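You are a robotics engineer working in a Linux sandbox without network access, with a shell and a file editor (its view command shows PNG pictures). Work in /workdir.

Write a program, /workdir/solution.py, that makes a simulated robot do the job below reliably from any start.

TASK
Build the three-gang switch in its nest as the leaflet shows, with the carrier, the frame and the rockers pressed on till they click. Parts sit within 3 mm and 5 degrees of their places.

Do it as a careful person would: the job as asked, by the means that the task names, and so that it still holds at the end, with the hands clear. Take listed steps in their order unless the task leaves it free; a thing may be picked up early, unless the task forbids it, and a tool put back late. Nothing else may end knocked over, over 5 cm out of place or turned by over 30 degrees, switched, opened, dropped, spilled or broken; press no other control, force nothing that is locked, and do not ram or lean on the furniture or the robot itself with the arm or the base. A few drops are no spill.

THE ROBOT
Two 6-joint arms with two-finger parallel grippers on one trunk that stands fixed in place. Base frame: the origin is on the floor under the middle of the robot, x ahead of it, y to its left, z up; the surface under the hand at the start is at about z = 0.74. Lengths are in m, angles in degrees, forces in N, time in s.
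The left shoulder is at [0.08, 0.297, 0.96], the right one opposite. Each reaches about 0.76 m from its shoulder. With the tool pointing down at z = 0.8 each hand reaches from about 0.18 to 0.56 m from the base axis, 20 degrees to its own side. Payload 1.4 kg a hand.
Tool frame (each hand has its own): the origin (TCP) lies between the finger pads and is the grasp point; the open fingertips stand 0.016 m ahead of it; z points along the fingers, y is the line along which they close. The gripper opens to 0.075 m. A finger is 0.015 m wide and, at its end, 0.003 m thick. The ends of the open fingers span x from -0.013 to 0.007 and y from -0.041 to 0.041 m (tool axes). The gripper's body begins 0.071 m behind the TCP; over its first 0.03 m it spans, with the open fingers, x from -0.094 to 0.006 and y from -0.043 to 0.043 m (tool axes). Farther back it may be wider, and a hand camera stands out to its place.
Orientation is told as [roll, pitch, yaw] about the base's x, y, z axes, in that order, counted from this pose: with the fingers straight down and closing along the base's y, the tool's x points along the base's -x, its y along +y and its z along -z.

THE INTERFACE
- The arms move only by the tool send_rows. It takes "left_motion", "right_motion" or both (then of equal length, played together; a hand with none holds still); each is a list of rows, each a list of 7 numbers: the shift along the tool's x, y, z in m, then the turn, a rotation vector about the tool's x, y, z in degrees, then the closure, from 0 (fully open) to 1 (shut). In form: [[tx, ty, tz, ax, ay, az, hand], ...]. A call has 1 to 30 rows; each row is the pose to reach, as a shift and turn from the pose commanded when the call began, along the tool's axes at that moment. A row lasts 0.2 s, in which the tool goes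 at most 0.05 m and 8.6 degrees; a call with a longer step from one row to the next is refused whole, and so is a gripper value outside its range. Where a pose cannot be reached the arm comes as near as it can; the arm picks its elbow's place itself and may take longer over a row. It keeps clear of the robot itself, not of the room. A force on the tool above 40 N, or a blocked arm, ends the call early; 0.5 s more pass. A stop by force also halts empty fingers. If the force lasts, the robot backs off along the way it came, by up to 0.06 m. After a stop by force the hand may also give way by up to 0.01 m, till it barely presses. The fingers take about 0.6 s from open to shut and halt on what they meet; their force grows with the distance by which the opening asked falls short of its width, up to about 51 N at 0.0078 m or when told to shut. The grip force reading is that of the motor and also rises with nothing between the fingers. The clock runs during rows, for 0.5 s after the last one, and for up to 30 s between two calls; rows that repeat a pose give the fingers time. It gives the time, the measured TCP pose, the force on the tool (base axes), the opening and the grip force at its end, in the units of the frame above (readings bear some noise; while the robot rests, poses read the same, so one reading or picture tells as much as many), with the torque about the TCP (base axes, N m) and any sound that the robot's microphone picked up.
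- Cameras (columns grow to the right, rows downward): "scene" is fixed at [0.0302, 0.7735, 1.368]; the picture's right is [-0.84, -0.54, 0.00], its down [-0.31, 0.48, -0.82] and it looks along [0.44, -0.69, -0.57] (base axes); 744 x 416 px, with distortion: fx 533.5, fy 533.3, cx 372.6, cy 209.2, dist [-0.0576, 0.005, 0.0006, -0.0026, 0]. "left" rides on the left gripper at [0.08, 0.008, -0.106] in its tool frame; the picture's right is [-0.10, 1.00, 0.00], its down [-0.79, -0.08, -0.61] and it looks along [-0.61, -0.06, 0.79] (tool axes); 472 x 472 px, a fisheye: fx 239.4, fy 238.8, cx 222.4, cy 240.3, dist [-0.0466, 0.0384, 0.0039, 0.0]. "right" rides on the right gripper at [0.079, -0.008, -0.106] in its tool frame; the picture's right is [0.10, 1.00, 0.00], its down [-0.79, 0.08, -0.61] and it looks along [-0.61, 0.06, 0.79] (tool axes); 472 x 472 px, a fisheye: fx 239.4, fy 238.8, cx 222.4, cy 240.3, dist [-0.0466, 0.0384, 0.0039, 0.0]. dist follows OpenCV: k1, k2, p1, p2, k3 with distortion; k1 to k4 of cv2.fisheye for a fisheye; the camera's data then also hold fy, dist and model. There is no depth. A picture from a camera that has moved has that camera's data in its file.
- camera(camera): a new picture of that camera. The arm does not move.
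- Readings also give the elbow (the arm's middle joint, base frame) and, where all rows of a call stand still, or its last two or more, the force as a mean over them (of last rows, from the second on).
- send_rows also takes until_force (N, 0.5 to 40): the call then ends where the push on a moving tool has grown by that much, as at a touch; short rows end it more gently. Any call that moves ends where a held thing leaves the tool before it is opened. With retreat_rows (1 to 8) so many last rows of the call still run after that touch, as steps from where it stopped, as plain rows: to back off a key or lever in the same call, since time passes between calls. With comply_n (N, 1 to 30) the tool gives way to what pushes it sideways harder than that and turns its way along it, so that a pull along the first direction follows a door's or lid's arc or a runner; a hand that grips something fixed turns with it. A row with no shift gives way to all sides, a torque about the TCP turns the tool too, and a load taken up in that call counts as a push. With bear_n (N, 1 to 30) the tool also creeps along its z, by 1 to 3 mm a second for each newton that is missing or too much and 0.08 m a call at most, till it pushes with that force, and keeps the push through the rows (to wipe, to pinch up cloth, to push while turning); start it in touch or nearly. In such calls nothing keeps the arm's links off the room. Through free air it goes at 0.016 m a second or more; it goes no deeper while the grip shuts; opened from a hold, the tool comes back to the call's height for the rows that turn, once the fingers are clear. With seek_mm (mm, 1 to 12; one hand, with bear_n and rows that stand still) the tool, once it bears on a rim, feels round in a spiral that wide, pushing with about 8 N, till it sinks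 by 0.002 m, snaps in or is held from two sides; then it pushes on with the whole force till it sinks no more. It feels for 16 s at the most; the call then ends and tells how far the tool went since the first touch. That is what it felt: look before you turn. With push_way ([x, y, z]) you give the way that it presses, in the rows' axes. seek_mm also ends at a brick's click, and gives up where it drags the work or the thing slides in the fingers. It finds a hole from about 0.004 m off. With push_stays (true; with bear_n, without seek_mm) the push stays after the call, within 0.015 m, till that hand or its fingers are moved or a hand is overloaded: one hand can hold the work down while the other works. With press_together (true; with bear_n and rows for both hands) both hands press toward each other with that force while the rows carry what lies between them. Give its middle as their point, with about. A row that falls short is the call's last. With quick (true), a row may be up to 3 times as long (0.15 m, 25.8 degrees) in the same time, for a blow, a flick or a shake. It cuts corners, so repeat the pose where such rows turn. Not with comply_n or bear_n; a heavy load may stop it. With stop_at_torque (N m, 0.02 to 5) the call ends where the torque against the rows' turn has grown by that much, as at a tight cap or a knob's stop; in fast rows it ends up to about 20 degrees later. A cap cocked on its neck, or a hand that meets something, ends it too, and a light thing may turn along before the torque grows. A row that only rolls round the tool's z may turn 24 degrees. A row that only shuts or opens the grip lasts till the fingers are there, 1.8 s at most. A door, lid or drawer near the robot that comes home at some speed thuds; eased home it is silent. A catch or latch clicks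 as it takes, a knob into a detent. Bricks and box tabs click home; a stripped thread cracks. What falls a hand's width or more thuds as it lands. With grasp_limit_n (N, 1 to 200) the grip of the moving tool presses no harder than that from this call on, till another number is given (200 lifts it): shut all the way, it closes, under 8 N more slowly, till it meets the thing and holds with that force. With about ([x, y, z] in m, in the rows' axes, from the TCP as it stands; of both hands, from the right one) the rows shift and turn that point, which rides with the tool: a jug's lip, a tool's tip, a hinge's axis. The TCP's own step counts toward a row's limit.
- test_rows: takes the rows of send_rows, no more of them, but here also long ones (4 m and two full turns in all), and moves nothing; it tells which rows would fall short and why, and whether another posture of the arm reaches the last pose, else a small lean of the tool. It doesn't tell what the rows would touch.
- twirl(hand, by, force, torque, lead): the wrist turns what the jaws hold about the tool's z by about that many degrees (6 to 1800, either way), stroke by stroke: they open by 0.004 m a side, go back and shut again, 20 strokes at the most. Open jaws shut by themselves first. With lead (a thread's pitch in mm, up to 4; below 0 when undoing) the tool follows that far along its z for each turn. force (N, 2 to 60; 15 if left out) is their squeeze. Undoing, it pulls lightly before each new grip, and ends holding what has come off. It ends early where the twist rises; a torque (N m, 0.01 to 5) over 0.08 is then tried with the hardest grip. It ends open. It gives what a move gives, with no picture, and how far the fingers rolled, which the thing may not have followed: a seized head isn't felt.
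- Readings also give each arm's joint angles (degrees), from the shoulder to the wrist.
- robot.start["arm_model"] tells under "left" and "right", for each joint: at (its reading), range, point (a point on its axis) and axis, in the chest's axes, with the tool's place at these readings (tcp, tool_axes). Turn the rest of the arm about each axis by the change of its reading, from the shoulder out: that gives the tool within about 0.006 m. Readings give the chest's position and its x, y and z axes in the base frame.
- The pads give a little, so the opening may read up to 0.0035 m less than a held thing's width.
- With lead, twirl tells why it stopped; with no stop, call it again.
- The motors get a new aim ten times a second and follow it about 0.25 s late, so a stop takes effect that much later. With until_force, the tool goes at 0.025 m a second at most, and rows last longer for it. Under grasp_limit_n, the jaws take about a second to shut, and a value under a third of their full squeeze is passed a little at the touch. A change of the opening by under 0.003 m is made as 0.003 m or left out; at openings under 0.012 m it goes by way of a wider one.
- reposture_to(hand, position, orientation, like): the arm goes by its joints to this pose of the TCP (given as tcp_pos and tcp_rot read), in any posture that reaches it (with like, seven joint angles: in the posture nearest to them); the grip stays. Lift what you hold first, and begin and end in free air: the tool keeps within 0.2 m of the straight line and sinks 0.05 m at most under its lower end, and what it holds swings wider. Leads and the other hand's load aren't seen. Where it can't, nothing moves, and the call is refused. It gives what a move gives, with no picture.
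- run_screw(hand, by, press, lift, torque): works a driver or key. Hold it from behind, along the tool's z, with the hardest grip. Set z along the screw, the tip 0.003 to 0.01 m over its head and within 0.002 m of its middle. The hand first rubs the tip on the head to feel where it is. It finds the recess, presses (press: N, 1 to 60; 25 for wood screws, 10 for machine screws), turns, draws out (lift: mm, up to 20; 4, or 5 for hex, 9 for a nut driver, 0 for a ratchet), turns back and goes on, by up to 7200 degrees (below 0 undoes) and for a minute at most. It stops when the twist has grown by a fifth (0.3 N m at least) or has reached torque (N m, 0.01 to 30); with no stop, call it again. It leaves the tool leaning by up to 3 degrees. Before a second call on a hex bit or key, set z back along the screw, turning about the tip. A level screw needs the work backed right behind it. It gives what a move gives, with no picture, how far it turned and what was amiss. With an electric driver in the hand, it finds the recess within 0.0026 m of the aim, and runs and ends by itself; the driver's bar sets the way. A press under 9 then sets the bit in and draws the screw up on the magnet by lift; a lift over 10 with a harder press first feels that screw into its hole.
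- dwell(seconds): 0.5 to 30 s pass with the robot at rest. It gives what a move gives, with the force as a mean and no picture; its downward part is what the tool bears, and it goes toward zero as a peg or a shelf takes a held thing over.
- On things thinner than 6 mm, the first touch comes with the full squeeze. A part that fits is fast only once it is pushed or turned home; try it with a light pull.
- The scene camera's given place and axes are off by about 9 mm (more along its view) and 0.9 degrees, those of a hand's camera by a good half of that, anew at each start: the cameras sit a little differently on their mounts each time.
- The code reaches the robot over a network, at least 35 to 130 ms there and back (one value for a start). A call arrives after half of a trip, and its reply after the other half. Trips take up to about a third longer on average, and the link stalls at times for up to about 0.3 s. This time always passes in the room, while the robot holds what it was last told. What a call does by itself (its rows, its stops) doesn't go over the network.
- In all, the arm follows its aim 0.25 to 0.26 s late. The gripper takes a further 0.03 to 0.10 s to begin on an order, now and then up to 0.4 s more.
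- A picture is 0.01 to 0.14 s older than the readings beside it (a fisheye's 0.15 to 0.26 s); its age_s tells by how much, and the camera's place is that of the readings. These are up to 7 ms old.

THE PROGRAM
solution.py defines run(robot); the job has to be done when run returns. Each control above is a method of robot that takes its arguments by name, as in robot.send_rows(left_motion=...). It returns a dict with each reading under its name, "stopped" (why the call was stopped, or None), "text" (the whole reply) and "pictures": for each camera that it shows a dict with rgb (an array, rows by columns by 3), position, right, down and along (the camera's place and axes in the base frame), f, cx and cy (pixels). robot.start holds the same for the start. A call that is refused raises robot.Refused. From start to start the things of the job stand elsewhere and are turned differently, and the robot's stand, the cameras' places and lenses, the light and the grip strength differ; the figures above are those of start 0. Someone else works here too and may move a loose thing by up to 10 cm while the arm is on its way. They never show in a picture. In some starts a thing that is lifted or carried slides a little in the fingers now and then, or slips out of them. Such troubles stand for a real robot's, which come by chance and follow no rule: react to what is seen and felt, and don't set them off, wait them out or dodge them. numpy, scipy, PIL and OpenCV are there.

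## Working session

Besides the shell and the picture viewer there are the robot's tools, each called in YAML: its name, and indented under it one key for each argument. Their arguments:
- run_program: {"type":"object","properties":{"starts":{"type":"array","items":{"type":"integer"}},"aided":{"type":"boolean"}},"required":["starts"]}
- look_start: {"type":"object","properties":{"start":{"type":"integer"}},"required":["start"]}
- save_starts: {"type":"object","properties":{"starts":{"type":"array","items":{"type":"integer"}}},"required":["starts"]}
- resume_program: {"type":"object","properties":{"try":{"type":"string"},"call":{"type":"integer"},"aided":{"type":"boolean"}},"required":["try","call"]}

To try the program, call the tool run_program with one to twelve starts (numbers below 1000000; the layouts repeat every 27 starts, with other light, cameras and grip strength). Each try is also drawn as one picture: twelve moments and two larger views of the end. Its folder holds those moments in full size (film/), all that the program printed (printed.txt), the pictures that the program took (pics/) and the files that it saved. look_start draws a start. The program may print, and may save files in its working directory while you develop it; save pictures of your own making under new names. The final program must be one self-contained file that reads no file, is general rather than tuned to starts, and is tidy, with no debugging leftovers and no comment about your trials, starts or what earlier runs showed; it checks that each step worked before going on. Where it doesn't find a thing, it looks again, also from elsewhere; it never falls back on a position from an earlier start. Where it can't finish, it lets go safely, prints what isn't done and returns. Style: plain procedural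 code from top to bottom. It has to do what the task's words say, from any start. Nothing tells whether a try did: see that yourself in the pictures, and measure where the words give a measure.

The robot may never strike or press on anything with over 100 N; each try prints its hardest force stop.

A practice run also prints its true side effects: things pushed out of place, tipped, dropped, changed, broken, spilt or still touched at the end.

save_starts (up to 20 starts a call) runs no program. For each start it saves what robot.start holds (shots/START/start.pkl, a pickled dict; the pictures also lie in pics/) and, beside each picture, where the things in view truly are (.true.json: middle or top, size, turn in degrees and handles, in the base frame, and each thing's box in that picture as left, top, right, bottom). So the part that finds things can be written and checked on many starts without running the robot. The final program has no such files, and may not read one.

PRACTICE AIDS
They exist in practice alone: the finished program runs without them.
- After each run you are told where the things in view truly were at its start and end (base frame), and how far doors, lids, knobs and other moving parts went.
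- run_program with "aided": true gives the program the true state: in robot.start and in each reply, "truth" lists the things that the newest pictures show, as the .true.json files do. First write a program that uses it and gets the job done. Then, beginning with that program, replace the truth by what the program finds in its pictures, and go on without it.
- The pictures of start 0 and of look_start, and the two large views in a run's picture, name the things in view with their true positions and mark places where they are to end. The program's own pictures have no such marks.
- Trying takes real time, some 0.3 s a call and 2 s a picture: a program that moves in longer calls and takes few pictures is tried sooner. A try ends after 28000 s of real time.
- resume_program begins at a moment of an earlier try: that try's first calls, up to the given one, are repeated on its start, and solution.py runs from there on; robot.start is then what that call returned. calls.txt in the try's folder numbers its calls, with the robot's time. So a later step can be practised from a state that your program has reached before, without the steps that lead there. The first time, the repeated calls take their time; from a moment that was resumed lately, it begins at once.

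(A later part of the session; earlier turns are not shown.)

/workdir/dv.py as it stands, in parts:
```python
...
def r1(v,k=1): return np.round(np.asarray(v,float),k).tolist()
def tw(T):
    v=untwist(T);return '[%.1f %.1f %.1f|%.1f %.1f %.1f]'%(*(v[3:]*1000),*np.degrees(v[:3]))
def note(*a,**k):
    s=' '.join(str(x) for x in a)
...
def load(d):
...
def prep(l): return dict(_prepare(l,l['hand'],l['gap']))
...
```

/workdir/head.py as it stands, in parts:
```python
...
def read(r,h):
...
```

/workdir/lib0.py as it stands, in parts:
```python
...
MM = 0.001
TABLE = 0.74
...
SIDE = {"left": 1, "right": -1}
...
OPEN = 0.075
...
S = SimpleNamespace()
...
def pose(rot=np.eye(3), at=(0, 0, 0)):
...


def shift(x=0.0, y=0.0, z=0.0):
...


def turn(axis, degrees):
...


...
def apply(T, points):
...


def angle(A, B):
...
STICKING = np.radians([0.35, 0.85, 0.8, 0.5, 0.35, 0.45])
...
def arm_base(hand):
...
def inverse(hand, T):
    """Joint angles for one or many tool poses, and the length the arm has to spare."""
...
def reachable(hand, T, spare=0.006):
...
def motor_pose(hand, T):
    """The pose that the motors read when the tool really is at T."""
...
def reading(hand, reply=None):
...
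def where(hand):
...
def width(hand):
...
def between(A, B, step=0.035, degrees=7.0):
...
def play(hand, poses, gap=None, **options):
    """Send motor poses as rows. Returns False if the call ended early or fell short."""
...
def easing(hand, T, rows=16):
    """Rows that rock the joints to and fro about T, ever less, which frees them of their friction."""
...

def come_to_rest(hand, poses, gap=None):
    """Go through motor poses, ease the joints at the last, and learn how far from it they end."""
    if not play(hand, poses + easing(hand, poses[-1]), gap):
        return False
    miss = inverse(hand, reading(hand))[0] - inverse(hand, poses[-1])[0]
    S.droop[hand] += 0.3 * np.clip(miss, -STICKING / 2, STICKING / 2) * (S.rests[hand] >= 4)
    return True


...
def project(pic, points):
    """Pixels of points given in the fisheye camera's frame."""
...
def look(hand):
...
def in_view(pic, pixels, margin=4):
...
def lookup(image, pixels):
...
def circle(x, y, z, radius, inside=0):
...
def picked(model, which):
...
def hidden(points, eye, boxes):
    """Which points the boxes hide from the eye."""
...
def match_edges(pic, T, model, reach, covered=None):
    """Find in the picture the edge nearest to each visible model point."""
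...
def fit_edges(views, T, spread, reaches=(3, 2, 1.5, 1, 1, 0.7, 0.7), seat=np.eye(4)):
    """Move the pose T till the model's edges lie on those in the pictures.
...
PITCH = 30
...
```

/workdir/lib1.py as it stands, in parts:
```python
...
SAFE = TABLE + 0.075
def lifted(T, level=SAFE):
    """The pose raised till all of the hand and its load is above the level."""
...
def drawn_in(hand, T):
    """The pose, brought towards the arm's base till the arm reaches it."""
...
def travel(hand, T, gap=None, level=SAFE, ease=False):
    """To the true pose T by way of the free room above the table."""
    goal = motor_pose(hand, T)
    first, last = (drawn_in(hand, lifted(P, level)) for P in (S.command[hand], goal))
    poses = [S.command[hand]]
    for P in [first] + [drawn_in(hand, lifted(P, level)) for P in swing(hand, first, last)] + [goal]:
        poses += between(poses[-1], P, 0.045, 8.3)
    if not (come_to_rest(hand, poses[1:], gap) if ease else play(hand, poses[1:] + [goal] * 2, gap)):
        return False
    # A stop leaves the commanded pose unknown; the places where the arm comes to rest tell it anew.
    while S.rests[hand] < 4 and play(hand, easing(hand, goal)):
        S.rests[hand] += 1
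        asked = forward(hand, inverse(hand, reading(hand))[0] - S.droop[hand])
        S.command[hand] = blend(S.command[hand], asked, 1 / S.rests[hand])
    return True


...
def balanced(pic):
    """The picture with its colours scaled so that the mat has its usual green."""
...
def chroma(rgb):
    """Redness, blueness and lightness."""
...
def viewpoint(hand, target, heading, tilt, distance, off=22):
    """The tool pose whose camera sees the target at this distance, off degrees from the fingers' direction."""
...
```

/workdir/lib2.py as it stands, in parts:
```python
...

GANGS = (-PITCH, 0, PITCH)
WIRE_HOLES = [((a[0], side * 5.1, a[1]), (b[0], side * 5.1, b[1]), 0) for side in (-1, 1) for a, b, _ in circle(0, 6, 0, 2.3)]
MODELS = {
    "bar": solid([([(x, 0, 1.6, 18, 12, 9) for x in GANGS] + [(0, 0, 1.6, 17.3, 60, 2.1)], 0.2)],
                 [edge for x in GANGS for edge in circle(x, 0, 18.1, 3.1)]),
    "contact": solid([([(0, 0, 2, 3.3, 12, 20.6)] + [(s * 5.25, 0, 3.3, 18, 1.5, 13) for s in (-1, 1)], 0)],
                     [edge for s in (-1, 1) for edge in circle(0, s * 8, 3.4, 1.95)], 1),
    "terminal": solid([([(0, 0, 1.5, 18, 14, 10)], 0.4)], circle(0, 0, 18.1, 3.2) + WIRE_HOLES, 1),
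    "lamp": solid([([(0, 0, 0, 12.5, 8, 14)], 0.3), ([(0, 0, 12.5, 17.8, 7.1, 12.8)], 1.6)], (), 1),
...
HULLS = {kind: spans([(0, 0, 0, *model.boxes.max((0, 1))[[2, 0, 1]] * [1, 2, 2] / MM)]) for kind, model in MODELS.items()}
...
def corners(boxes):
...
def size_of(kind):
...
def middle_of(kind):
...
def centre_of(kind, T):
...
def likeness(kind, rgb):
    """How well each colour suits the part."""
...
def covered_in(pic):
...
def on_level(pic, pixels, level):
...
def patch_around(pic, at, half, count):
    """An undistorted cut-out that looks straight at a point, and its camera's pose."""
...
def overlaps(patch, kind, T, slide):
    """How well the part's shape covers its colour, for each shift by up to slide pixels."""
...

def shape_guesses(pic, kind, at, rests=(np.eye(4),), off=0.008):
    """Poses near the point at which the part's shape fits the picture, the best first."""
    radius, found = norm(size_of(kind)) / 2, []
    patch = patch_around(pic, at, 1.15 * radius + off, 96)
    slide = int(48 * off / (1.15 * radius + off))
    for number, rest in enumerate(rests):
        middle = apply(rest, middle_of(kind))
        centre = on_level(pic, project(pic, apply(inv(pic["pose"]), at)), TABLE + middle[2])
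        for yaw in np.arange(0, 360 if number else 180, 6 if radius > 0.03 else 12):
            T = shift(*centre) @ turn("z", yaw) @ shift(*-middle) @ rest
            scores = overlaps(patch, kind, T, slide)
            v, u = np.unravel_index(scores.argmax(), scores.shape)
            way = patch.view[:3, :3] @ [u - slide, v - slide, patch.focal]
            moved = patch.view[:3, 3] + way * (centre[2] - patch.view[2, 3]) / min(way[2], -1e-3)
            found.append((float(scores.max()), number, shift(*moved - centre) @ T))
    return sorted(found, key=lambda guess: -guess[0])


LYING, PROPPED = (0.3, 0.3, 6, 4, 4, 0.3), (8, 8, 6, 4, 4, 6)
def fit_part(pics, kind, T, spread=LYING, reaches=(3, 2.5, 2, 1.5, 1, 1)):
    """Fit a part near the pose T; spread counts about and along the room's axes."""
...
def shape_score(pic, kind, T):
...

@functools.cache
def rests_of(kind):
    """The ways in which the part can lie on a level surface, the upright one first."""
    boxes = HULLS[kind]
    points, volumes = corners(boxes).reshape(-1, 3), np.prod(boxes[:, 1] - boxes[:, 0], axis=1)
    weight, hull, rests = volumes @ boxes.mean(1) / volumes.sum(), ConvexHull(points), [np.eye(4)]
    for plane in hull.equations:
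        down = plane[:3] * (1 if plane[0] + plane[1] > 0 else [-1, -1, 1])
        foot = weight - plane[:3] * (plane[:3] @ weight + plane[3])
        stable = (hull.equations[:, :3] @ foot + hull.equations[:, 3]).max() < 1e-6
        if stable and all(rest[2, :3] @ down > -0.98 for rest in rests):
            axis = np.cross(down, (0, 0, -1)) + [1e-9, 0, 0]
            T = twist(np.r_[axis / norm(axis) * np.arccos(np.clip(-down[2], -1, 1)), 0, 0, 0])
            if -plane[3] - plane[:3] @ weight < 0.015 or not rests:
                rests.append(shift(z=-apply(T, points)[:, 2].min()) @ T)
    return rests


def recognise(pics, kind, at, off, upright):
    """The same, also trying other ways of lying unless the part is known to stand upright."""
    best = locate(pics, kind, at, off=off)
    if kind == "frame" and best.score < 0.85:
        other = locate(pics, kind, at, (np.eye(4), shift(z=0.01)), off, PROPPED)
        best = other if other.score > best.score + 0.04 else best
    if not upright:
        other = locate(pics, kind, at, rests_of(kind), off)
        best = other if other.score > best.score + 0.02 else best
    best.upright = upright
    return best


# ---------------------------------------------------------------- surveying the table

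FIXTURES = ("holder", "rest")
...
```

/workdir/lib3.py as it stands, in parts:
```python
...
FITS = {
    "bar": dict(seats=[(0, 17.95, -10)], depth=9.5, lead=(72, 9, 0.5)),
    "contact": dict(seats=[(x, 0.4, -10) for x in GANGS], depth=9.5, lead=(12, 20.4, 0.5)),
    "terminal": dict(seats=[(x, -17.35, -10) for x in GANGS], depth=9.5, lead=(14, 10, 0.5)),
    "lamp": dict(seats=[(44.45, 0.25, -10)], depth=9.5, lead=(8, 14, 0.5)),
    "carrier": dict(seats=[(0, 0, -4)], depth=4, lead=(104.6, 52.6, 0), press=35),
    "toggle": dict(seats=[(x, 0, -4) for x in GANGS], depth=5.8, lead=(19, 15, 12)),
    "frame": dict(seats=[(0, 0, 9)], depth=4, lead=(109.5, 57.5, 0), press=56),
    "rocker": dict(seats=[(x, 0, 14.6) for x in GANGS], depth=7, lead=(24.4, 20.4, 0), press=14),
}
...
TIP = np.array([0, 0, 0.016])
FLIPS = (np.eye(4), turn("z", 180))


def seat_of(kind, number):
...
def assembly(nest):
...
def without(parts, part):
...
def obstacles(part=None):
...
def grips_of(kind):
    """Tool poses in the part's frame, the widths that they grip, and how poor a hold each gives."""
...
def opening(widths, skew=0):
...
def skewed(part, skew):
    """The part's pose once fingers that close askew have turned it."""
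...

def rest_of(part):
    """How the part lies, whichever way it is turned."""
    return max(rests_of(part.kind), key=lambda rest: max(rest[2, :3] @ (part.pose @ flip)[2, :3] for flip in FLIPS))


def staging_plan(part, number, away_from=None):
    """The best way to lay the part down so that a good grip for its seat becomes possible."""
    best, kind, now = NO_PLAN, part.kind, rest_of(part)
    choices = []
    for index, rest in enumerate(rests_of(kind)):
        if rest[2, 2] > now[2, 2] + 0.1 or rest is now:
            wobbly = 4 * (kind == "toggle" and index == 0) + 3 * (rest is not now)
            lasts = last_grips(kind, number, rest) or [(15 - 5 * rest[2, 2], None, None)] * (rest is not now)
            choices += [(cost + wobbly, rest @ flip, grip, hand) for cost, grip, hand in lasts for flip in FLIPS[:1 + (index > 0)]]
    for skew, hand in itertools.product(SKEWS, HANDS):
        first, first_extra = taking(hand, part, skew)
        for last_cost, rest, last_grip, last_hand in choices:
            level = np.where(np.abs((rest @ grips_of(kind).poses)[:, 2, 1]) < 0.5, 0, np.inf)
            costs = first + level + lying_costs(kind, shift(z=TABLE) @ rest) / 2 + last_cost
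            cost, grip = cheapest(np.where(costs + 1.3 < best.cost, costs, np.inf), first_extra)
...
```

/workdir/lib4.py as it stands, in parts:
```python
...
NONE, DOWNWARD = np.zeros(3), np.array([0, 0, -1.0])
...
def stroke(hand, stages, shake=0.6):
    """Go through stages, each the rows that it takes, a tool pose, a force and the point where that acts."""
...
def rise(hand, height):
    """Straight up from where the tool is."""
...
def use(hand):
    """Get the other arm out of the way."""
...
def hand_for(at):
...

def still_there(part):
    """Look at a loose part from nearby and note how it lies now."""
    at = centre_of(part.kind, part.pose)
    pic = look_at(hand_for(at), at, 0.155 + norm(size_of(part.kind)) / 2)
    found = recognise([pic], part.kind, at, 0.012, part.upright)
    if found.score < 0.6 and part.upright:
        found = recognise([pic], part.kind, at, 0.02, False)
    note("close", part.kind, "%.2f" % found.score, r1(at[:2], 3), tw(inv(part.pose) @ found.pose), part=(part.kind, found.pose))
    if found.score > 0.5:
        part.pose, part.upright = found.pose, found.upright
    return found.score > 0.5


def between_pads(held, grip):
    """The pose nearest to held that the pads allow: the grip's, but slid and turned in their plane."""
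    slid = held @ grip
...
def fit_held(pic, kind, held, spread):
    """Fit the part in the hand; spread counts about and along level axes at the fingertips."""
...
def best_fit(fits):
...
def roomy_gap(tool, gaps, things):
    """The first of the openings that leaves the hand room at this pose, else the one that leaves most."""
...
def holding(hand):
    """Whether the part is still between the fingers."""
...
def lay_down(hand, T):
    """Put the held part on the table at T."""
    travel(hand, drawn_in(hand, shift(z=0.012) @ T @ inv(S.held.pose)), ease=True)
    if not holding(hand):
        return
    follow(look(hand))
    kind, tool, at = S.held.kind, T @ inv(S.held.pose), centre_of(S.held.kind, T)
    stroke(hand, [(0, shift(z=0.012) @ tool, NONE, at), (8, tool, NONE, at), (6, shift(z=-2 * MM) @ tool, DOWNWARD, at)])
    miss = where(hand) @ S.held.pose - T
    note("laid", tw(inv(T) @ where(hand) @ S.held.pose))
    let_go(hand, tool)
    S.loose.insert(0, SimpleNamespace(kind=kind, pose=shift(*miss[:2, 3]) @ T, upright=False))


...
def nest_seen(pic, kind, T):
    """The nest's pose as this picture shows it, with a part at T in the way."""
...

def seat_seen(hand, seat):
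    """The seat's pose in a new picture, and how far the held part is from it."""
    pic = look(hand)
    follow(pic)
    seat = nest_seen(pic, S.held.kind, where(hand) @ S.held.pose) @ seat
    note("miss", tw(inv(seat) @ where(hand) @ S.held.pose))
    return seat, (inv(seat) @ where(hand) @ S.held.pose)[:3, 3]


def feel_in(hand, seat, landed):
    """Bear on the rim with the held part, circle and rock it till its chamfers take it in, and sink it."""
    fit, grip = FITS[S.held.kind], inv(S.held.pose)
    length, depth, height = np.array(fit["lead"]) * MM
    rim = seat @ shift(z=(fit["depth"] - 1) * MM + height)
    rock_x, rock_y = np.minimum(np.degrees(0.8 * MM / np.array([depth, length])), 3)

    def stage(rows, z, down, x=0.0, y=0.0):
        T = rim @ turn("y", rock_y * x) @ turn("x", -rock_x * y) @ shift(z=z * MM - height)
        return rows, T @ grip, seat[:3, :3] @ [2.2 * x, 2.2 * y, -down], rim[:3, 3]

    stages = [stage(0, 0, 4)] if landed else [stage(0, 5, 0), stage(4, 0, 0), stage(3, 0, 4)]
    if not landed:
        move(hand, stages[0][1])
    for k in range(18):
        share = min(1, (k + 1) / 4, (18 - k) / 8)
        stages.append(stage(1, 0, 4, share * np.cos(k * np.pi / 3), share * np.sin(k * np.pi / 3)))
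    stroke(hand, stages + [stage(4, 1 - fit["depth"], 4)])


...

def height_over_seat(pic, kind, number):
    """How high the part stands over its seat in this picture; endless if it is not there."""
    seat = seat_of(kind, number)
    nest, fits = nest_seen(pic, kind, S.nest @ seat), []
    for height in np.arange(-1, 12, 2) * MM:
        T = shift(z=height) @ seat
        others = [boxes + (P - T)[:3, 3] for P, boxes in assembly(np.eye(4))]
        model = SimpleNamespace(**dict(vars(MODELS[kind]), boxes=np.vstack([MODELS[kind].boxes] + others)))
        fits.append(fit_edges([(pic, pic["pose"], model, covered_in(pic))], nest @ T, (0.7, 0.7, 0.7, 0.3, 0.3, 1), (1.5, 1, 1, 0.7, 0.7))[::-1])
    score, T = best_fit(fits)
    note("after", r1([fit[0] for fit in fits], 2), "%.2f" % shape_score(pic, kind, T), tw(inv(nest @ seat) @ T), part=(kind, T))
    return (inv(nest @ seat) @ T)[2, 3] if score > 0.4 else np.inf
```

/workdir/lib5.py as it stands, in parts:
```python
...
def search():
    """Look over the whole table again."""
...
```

View /workdir/v/a.png

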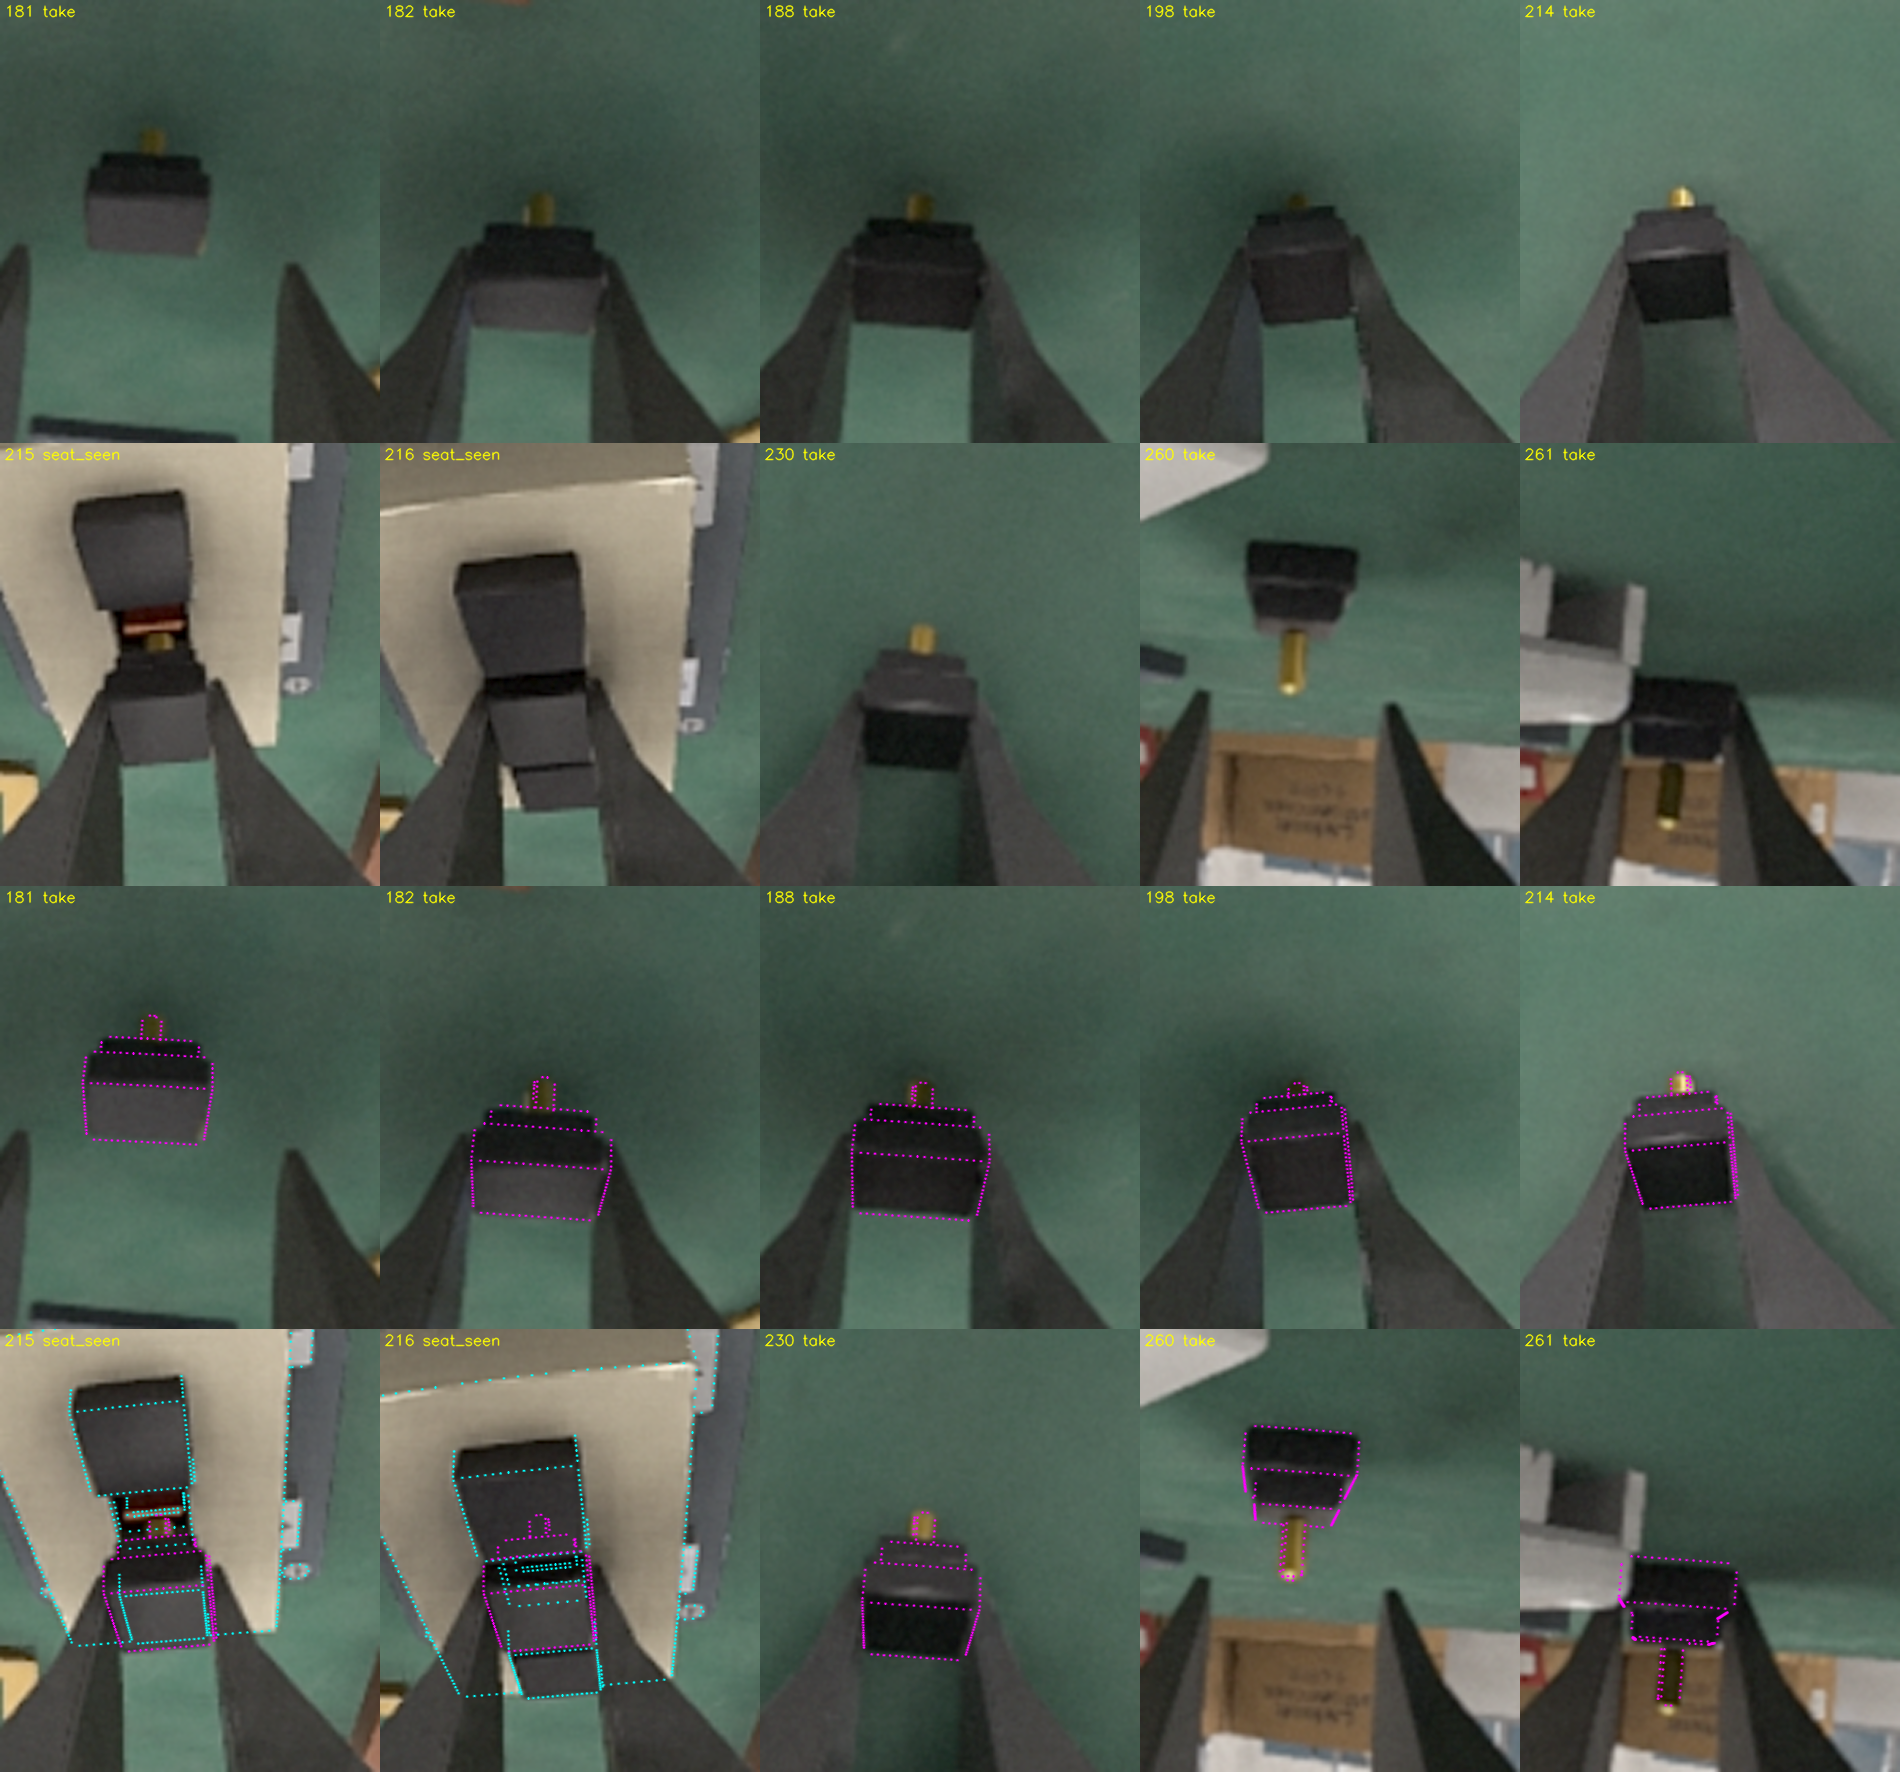

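```bash
cd /workdir && cat > ed.py <<'E'
import re
def sub(f,a,b):
    s=open(f).read();assert s.count(a)==1,(f,s.count(a),a);open(f,'w').write(s.replace(a,b))
def fn(f,name,new):
    """replace a whole top-level function (new may hold several, or be empty)"""
    s=open(f).read();m=re.search(r'(^@[^\n]*\n)?^def %s\(.*?(?=^\S|\Z)'%name,s,re.S|re.M);assert m,(f,name)
    tail=m.group(0)[len(m.group(0).rstrip('\n')):]
    open(f,'w').write(s[:m.start()]+(new.strip('\n')+tail if new else '')+s[m.end():])
E
python - <<'E'
from ed import *
fn('lib0.py','come_to_rest','''
def come_to_rest(hand, poses, gap=None):
    """Go through motor poses and ease the joints at the last."""
    return play(hand, poses + easing(hand, poses[-1]), gap)
''')
fn('lib0.py','move','''
def move(hand, T, gap=None):
    """Slowly and straight to the true pose T."""
    return come_to_rest(hand, between(S.command[hand], motor_pose(hand, T), 0.008), gap)
''')
fn('lib0.py','settle','''
def settle(hand, T, within, gap, narrow):
    """Come to rest at the true pose T, as nearly as friction allows; within counts along the room's axes.

    Moving fingers may shake a joint loose, so they go from gap to narrow before the pose is judged.
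    """
    for attempt in range(5):
        if not (move(hand, T, gap) and (narrow == gap or play(hand, [S.command[hand]], narrow))):
            return False
        if norm((where(hand) - T)[:3, 3] / within) < 1 + 0.25 * attempt:
            break
    return True
''')
sub('lib1.py','''    # A stop leaves the commanded pose unknown;''','''    if ease and S.rests[hand] >= 4:
        S.droop[hand] += 0.15 * np.clip(inverse(hand, reading(hand))[0] - inverse(hand, goal)[0], -STICKING, STICKING)
    # A stop leaves the commanded pose unknown;''')
# ---- marks and colour share
sub('lib2.py','''WIRE_HOLES = [((a[0], side * 5.1, a[1]), (b[0], side * 5.1, b[1]), 0) for side in (-1, 1) for a, b, _ in circle(0, 6, 0, 2.3)]
''','''# Screw heads, rivets and wire holes, which tell how a part lies: the middle, the way it faces and the radius.
DOTS = {
    "bar": [((x, 0, 18.1), (0, 0, 1), 3.1) for x in GANGS] + [((x, s * 4.6, 6), (0, s, 0), 2.3) for x in GANGS for s in (-1, 1)],
    "contact": [((0, s * 8, 3.4), (0, 0, 1), 1.95) for s in (-1, 1)],
    "terminal": [((0, 0, 18.1), (0, 0, 1), 3.2)] + [((0, s * 5.1, 6), (0, s, 0), 2.3) for s in (-1, 1)],
}


def around(middle, way, radius, count=10):
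    """Points on a circle that faces up or along y."""
    angles = np.arange(count)[:, None] * 2 * np.pi / count
    return middle + radius * (np.cos(angles) * [1, 0, 0] + np.sin(angles) * np.cross(way, (1, 0, 0)))


def dot_edges(kind):
    rims = [around(middle, way, 1.05 * radius) for middle, way, radius in DOTS[kind]]
    return [(rim[k - 1], rim[k], 0) for rim in rims for k in range(len(rim))]


''')
sub('lib2.py','''0.2)],
                 [edge for x in GANGS for edge in circle(x, 0, 18.1, 3.1)]),''','''0.2)], dot_edges("bar")),''')
sub('lib2.py','''[edge for s in (-1, 1) for edge in circle(0, s * 8, 3.4, 1.95)], 1),''','''dot_edges("contact"), 1),''')
sub('lib2.py','''circle(0, 0, 18.1, 3.2) + WIRE_HOLES, 1)''','''dot_edges("terminal"), 1)''')
fn('lib2.py','locate','''
def colours_at(pic, T, points, boxes):
    """The colours of those points of a body at T that are in plain view."""
    pixels = project(pic, apply(inv(pic["pose"]) @ T, points))
    seen = in_view(pic, pixels) & ~lookup(covered_in(pic), pixels) & ~hidden(points, (inv(T) @ pic["pose"])[:3, 3], boxes)
    return lookup(balanced(pic), pixels[seen])


def dots_score(pic, kind, T):
    """Above 0 if the part's dots show where they should, below if they do not."""
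    scores = []
    for middle, way, radius in DOTS.get(kind, ()):
        sight = (inv(T) @ pic["pose"])[:3, 3] - np.array(middle) * MM
        dot, rim = (colours_at(pic, T, around(middle, way, share * radius) * MM, MODELS[kind].boxes) for share in (0.45, 1.35))
        if sight @ way > 0.3 * norm(sight) and min(len(dot), len(rim)) > 5:
            contrast = np.median(np.stack(chroma(dot), -1), 0) - np.median(np.stack(chroma(rim), -1), 0)
            scores.append(min(norm(contrast / [0.3, 0.3, 0.9]), 1) - 0.5)
    return np.mean(scores or 0)


def refit(pic, kind, T, spread=LYING):
    """A part's pose in a picture, from one that is some millimetres off, and a score from 0 to 1 for the fit."""
    centre, radius = centre_of(kind, T), norm(size_of(kind)) / 2
    patch, slide = patch_around(pic, centre, 1.15 * radius + 0.008, 96), int(48 * 0.008 / (1.15 * radius + 0.008))
    T = slid_to_fit(patch, kind, T, slide)[1]
    T, edges = fit_part([pic], kind, T, spread, (3, 2.5, 2, 1.5, 1, 1) if spread is LYING else (8, 8, 6, 6, 4, 4, 3, 3, 2, 1.5, 1, 1))
    return T, (shape_score(pic, kind, T) + edges) / 2 + 0.15 * dots_score(pic, kind, T)


def locate(pics, kind, at, rest, off, spread=LYING):
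    """The part near a point, lying in the given way, with its score."""
    best, tried = SimpleNamespace(kind=kind, pose=shift(*at[:2], TABLE), score=0.0), []
    for guessed, T in shape_guesses(pics[0], kind, at, rest, off):
        if len(tried) == 4 or (tried and guessed < tried[0][0] - 0.15):
            break
        if all(min(angle(T @ flip, U) for flip in FLIPS) > 20 for _, U in tried):
            tried.append((guessed, T))
            T, score = refit(pics[0], kind, T, spread)
            score = np.mean([score] + [refit(pic, kind, T, spread)[1] for pic in pics[1:]])
            if score > best.score:
                best.pose, best.score = T, score
    return best
''')
fn('lib2.py','shape_guesses','''
def slid_to_fit(patch, kind, T, slide):
    """How well the part's shape fits the cut-out at best when it is slid on the level, and that pose."""
    scores, centre, eye = overlaps(patch, kind, T, slide), centre_of(kind, T), patch.view[:3, 3]
    v, u = np.unravel_index(scores.argmax(), scores.shape)
    sight = apply(inv(patch.view), centre)
    way = patch.view[:3, :3] @ (sight / sight[2] * patch.focal + [u - slide, v - slide, 0])
    return float(scores.max()), shift(*eye + way * (centre[2] - eye[2]) / min(way[2], -1e-3) - centre) @ T


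def shape_guesses(pic, kind, at, rest, off):
    """Poses near the point at which the part's shape fits the picture, the best first."""
    radius, middle = norm(size_of(kind)) / 2, apply(rest, middle_of(kind))
    patch, slide = patch_around(pic, at, 1.15 * radius + off, 96), int(48 * off / (1.15 * radius + off))
    centre = on_level(pic, project(pic, apply(inv(pic["pose"]), at)), TABLE + middle[2])
    return sorted((slid_to_fit(patch, kind, shift(*centre) @ turn("z", yaw) @ shift(*-middle) @ rest, slide)
                   for yaw in np.arange(0, 180 if abs(rest[2, 2]) > 0.99 else 360, 6 if radius > 0.03 else 12)),
                  key=lambda guess: -guess[0])
''')
fn('lib2.py','recognise','''
def rest_of(part):
    """How the part lies, whichever way it is turned."""
    return max(rests_of(part.kind), key=lambda rest: max(rest[2, :3] @ (part.pose @ flip)[2, :3] for flip in FLIPS))


def recognise(pics, kind, at, off, upright, likely=None):
    """The part near a point. Unless it is known to stand upright, all ways of lying are tried, the likely one favoured."""
    rests = rests_of(kind)[:1] if upright else rests_of(kind)
    found = [locate(pics, kind, at, rest, off) for rest in rests]
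    merits = [part.score + 0.04 * (rest is likely) for part, rest in zip(found, rests)]
    note("rests", r1(merits, 2)) if len(merits) > 1 and len(pics) > 1 else None
    if kind == "frame" and max(merits) < 0.85:
        found += [locate(pics, kind, at, shift(z=height), off, PROPPED) for height in (0, 0.01)]
        merits += [part.score - 0.04 for part in found[-2:]]
    best = found[np.argmax(merits)]
    best.upright = upright
    return best
''')
fn('lib3.py','rest_of','')
sub('lib3.py','''FLIPS = (np.eye(4), turn("z", 180))
''','')
sub('lib2.py','''GANGS = (-PITCH, 0, PITCH)
''','''GANGS = (-PITCH, 0, PITCH)
FLIPS = (np.eye(4), turn("z", 180))
''')
sub('lib3.py','depth=4, lead=(109.5','depth=5, lead=(109.5')
sub('lib3.py','depth=7, lead','depth=7.4, lead')

fn('lib4.py','still_there','''
def still_there(part):
    """Look at a loose part from nearby, twice if it may have toppled, and note how it lies now."""
    at, distance = centre_of(part.kind, part.pose), 0.155 + norm(size_of(part.kind)) / 2
    hand = hand_for(at)
    pics = [look_at(hand, at, distance)]
    found = recognise(pics, part.kind, at, 0.012, True)
    if found.score < 0.62 or not part.upright:
        pics.append(look_at(hand, at, distance - 0.02, 50 * SIDE[hand] * np.sign(at[1] * SIDE[hand] - 0.3), 25))
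        found = recognise(pics, part.kind, at, 0.02, False, rest_of(part))
    note("close", part.kind, "%.2f" % found.score, r1(at[:2], 3), "up %.1f" % found.pose[2, 2], r1(centre_of(part.kind, found.pose) - at, 3), part=(part.kind, found.pose))
    if found.score > 0.52:
        part.pose, part.upright = found.pose, found.upright
    return found.score > 0.52
''')
fn('lib4.py','look_at','''
def look_at(hand, at, distance, aside=0, least_tilt=0):
    """A picture of a place from nearby, as steep as the arm's reach allows and, if it can, from aside."""
    use(hand)
    out = at - arm_base(hand)
    for share, tilt in itertools.product((1, 0.5, 0), range(least_tilt, 60, 4)):
        T = lifted(viewpoint(hand, at, np.degrees(np.arctan2(out[1], out[0])) + share * aside, tilt, distance, 12), SAFE - 0.012)
        if reachable(hand, T):
            break
    travel(hand, drawn_in(hand, T), OPEN)
    return look(hand)
''')
fn('lib4.py','take','''
def note_grip(hand, kind, expected, reach):
    """Fit the part between the shut fingers while it still stands on its support."""
    pic, along = look(hand), where(hand)[:3, :3].T @ np.cross(where(hand)[:3, 1], DOWNWARD)
    score, held = best_fit(fit_held(pic, kind, shift(*along * slide * MM) @ expected, (0.25, 0.3, 0.25, 1.5, 0.5, 0.5))
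                           for slide in range(-reach, reach + 1, 3))
    note("shut %.2f" % score, tw(held @ inv(expected)), part=(kind, where(hand) @ held))
    S.held = SimpleNamespace(kind=kind, pose=held, width=width(hand), corners=corners(HULLS[kind]).reshape(-1, 3))
    S.held.edges = cross_edges(pic, held)


def take(plan):
    """Grip a loose part and lift it. Returns whether it is in the hand."""
    hand, part, kind = plan.hand, plan.part, plan.part.kind
    grip, wide = grips_of(kind).poses[plan.grip], grips_of(kind).widths[plan.grip]
    least = opening(wide, plan.skew)
    gap = roomy_gap(skewed(part, plan.skew) @ grip, least + np.arange(12, -1, -3) * MM, obstacles(part))
    use(hand)
    if not travel(hand, drawn_in(hand, shift(z=0.022) @ skewed(part, plan.skew) @ grip), gap, ease=True):
        return False
    T, score = refit(look(hand), kind, part.pose)
    note("pre %.2f" % score, tw(inv(part.pose) @ T), part=(kind, T))
    if score < 0.5:
        return False
    part.pose, part.upright = T, False
    goal, tight = skewed(part, plan.skew) @ grip, np.clip((gap - wide) / 6, 0.7 * MM, 2.5 * MM)
    if (settle(hand, shift(z=0.018) @ goal, (tight, tight, 5 * MM), gap, gap)
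            and settle(hand, goal, (1.4 * MM, 1.4 * MM, 1.4 * MM), gap, max(least - 4 * MM, min(gap, wide + 7 * MM)))):
        before = where(hand)
        play(hand, [S.command[hand]] * 3, 0)
        jump = (where(hand) - before)[:3, 3]
        note("off", r1((before - goal)[:3, 3] / MM), "jump", r1(jump / MM), "w %.1f" % ((width(hand) - wide) / MM))
        if -3.8 * MM < width(hand) - wide < (0.03 if plan.skew else 1.5 * MM):
            now = shift(*jump[:2] / 2, max(jump[2], 0) / 2) @ skewed(part, plan.skew)
            note_grip(hand, kind, between_pads(inv(where(hand)) @ now, grip), 12 if plan.skew else 3)
            S.loose = without(S.loose, part)
            rise(hand, 0.035)
            return holding(hand)
        play(hand, [S.command[hand]], gap)
    rise(hand, 0.04)
    return False
''')
fn('lib4.py','follow','''
def cross_edges(pic, held):
    """The share of the held part's edges that run from finger to finger and show where they should."""
    model = MODELS[S.held.kind]
    model = picked(model, np.abs(model.ways @ held[1, :3]) > 0.9)
    _, _, _, weights, worth = match_edges(pic, inv(S.mount[pic["hand"]]) @ held, model, 0.8, covered_in(pic))
    return weights.sum() / (worth.sum() + 1e-9)


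def follow(pic):
    """Follow the held part if it has slid or turned between the pads."""
    kind, now = S.held.kind, cross_edges(pic, S.held.pose)
    moved = [shift(*TIP) @ shift(z=slide * MM) @ turn("y", pitch) @ shift(*-TIP) @ S.held.pose
             for slide, pitch in itertools.product((-3, 0, 3, 6), (-8, 0, 8))]
    other, held = best_fit(fit_held(pic, kind, T, (0.2, 4, 0.2, 0.7, 0.4, 1.5)) for T in moved)
    slid = now < 0.5 * S.held.edges and cross_edges(pic, held) > now + 0.25
    note("held %.2f %.2f %.2f" % (S.held.edges, now, cross_edges(pic, held)), tw(inv(shift(*TIP)) @ held @ inv(S.held.pose) @ shift(*TIP)), "SLID" * bool(slid))
    if slid:
        S.held.pose, S.held.edges = held, cross_edges(pic, held)
    note(part=(kind, pic["pose"] @ inv(S.mount[pic["hand"]]) @ S.held.pose))
''')
fn('lib4.py','seat_seen','''
def seat_seen(pic, seat):
    """The seat's pose in a picture, and how far the held part is from it."""
    part = where(pic["hand"]) @ S.held.pose
    seat = nest_seen(pic, S.held.kind, part) @ seat
    note("miss", tw(inv(seat) @ part), part=(S.held.kind, part))
    return seat, (inv(seat) @ part)[:3, 3]
''')
sub('lib4.py','''    stroke(hand, stages + [stage(4, 1 - fit["depth"], 4)])''','''    return stroke(hand, stages + [stage(4, 1 - fit["depth"], 4)])''')
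fn('lib4.py','put_on','''
def raise_along_sight(hand, height):
    """Take the held part to be higher than was thought, at a place that looks the same to the camera."""
    sight = (centre_of(S.held.kind, S.held.pose) - S.mount[hand][:3, 3]) * [1, 0, 1]
    S.held.pose = shift(*sight * height / min(where(hand)[2, :3] @ sight, -0.5 * norm(sight))) @ S.held.pose
    note("anchored %.1f" % (height / MM))


def put_on(hand, seat):
    """Work the held part onto its seat, given in the nest's frame. Returns the seat's pose once it is on."""
    depth, clicks = FITS[S.held.kind]["depth"] * MM, S.clicks
    for attempt in range(3):
        if not reachable(hand, S.nest @ seat @ inv(S.held.pose), 0):
            break
        travel(hand, S.nest @ shift(z=depth + 0.013) @ seat @ inv(S.held.pose), ease=True)
        if not holding(hand):
            break
        pic = look(hand)
        follow(pic)
        aim, anchored = seat_seen(pic, seat)[0], False
        for landed in (False, True, True, True):
            smooth = feel_in(hand, aim, landed)
            if not holding(hand):
                return None
            miss = seat_seen(look(hand), seat)[1]
            off, sunk = norm(miss[:2]), depth - miss[2]
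            if S.clicks > clicks or (off < 3.5 * MM and sunk > (0.36 if landed and not anchored else 0.5) * depth):
                return aim
            if not smooth or sunk < -5 * MM:
                break
            if landed and not anchored and off < 1.5 * MM and abs(sunk - 0.6 * MM) > 0.8 * MM:
                raise_along_sight(hand, np.clip(sunk - 0.6 * MM, -3 * MM, 3 * MM))
                anchored = True
            aim = aim @ shift(*-miss[:2])
        rise(hand, 0.015)
    return None
''')
fn('lib4.py','height_over_seat','''
@functools.cache
def skin_of(kind):
    """Points on the part's faces, away from their edges."""
    points = []
    for (low, high), axis, side in itertools.product(MODELS[kind].boxes, range(3), (-1, 1)):
        middle, half = (low + high) / 2, (high - low) / 2
        steps = [np.linspace(-1, 1, 1 + int(size / (1.5 * MM))) * max(size - 1.5 * MM, 0) for size in half]
        steps[axis] = [side * (half[axis] + 0.1 * MM)]
        points += list(middle + np.array(list(itertools.product(*steps))))
    return np.array(points)[::1 + len(points) // 1500]


def among_assembly(kind, T):
    """The part's model with all that may hide it when it is at T in the nest's frame."""
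    boxes = [apply(inv(T) @ P, corners(boxes)) for P, boxes in assembly(np.eye(4))]
    boxes = [np.stack([points.min(1), points.max(1)], 1) for points in boxes]
    return SimpleNamespace(**dict(vars(MODELS[kind]), boxes=np.vstack([MODELS[kind].boxes] + boxes)))


def height_over_seat(pic, kind, number):
    """How high the part stands over its seat in this picture; endless if it is not there."""
    seat = seat_of(kind, number)
    nest, fits = nest_seen(pic, kind, S.nest @ seat), []
    for T in (shift(z=height * MM) @ seat for height in range(-1, 12, 2)):
        model = among_assembly(kind, T)
        T, edges = fit_edges([(pic, pic["pose"], model, covered_in(pic))], nest @ T, (0.7, 0.7, 0.7, 0.3, 0.3, 1), (1.5, 1, 1, 0.7, 0.7))
        colours = colours_at(pic, T, skin_of(kind), model.boxes)
        fits.append((edges, likeness(kind, colours).sum() / (len(colours) + 1), T))
    edges, colour, T = max(fits, key=lambda fit: fit[0] + 0.5 * fit[1])
    note("after", r1([fit[0] for fit in fits], 2), "colour %.2f dots %.2f" % (colour, dots_score(pic, kind, T)), tw(inv(nest @ seat) @ T), part=(kind, T))
    return (inv(nest @ seat) @ T)[2, 3] if edges > 0.5 and colour > 0.4 else np.inf
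''')
sub('lib4.py','''    follow(look(hand))
    kind, tool''','''    follow(look(hand))
    kind, tool''')
E
cat > t22.py <<'E'
from dv import *
from lib5 import *
import time
for r,ks in(('030_start82',[76,80,84,100,104]),('030_start81',[52,59,99,101,144,166,197,213,229]),('027_start82',[36,38])):
    L=load(r)
    for k in ks:
        if 'part' not in L[k]: continue
        l=L[k];kind,T=l['part'];p=prep(l);p['pose']=l['pose'];t=time.time()
        F=[locate([p],kind,centre_of(kind,T),rest,.012) for rest in rests_of(kind)]
        print(r,k,kind,' '.join('%.1f:%.2f(%.2f)'%(rest[2,2],f.score,dots_score(p,kind,f.pose)) for f,rest in zip(F,rests_of(kind))),'%.1fs'%(time.time()-t))
E
python t22.py
```

```text
030_start82 76 terminal 1.0:0.82(0.18) 0.0:0.58(0.12) 0.0:0.68(0.00) -1.0:0.67(-0.38) 0.3s
030_start82 80 terminal 1.0:0.76(0.50) 0.0:0.42(0.37) 0.0:0.56(0.00) -1.0:0.71(0.00) 0.3s
030_start82 84 terminal 1.0:0.55(0.17) 0.0:0.73(0.50) 0.0:0.46(0.00) -1.0:0.51(0.00) 0.3s
030_start82 100 terminal 1.0:0.70(0.50) 0.0:0.85(0.50) 0.0:0.60(0.00) -1.0:0.63(0.00) 0.4s
030_start82 104 terminal 1.0:0.81(0.50) 0.0:0.45(0.39) 0.0:0.63(0.00) -1.0:0.73(0.00) 0.4s
030_start81 52 bar 1.0:0.67(0.50) 0.0:0.22(0.09) -1.0:0.64(0.00) 0.3s
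030_start81 59 contact 1.0:0.90(0.50) -1.0:0.59(0.00) -0.3:0.57(0.00) 0.0:0.68(0.00) 0.4s
030_start81 99 contact 1.0:0.89(0.50) -1.0:0.83(0.00) -0.3:0.68(0.00) 0.0:0.61(0.00) 0.2s
030_start81 101 contact 1.0:0.87(0.50) -1.0:0.81(0.00) -0.3:0.64(0.00) 0.0:0.63(0.00) 0.2s
030_start81 144 terminal 1.0:0.86(0.50) 0.0:0.54(0.19) 0.0:0.53(0.00) -1.0:0.77(0.00) 0.3s
030_start81 166 lamp 1.0:0.80(0.00) 0.0:0.65(0.00) 0.0:0.35(0.00) -1.0:0.78(0.00) 0.3s
030_start81 197 toggle 1.0:0.62(0.00) 0.4:0.51(0.00) 0.4:0.66(0.00) 0.0:0.55(0.00) 0.0:0.46(0.00) -1.0:0.52(0.00) 0.5s
030_start81 213 toggle 1.0:0.52(0.00) 0.4:0.54(0.00) 0.4:0.73(0.00) 0.0:0.49(0.00) 0.0:0.46(0.00) -1.0:0.59(0.00) 0.6s
030_start81 229 toggle 1.0:0.45(0.00) 0.4:0.46(0.00) 0.4:0.71(0.00) 0.0:0.50(0.00) 0.0:0.41(0.00) -1.0:0.51(0.00) 0.5s
027_start82 36 bar 1.0:0.71(0.50) 0.0:0.34(-0.06) -1.0:0.73(0.00) 0.3s
027_start82 38 bar 1.0:0.44(0.06) 0.0:0.75(0.50) -1.0:0.46(0.00) 0.3s
```

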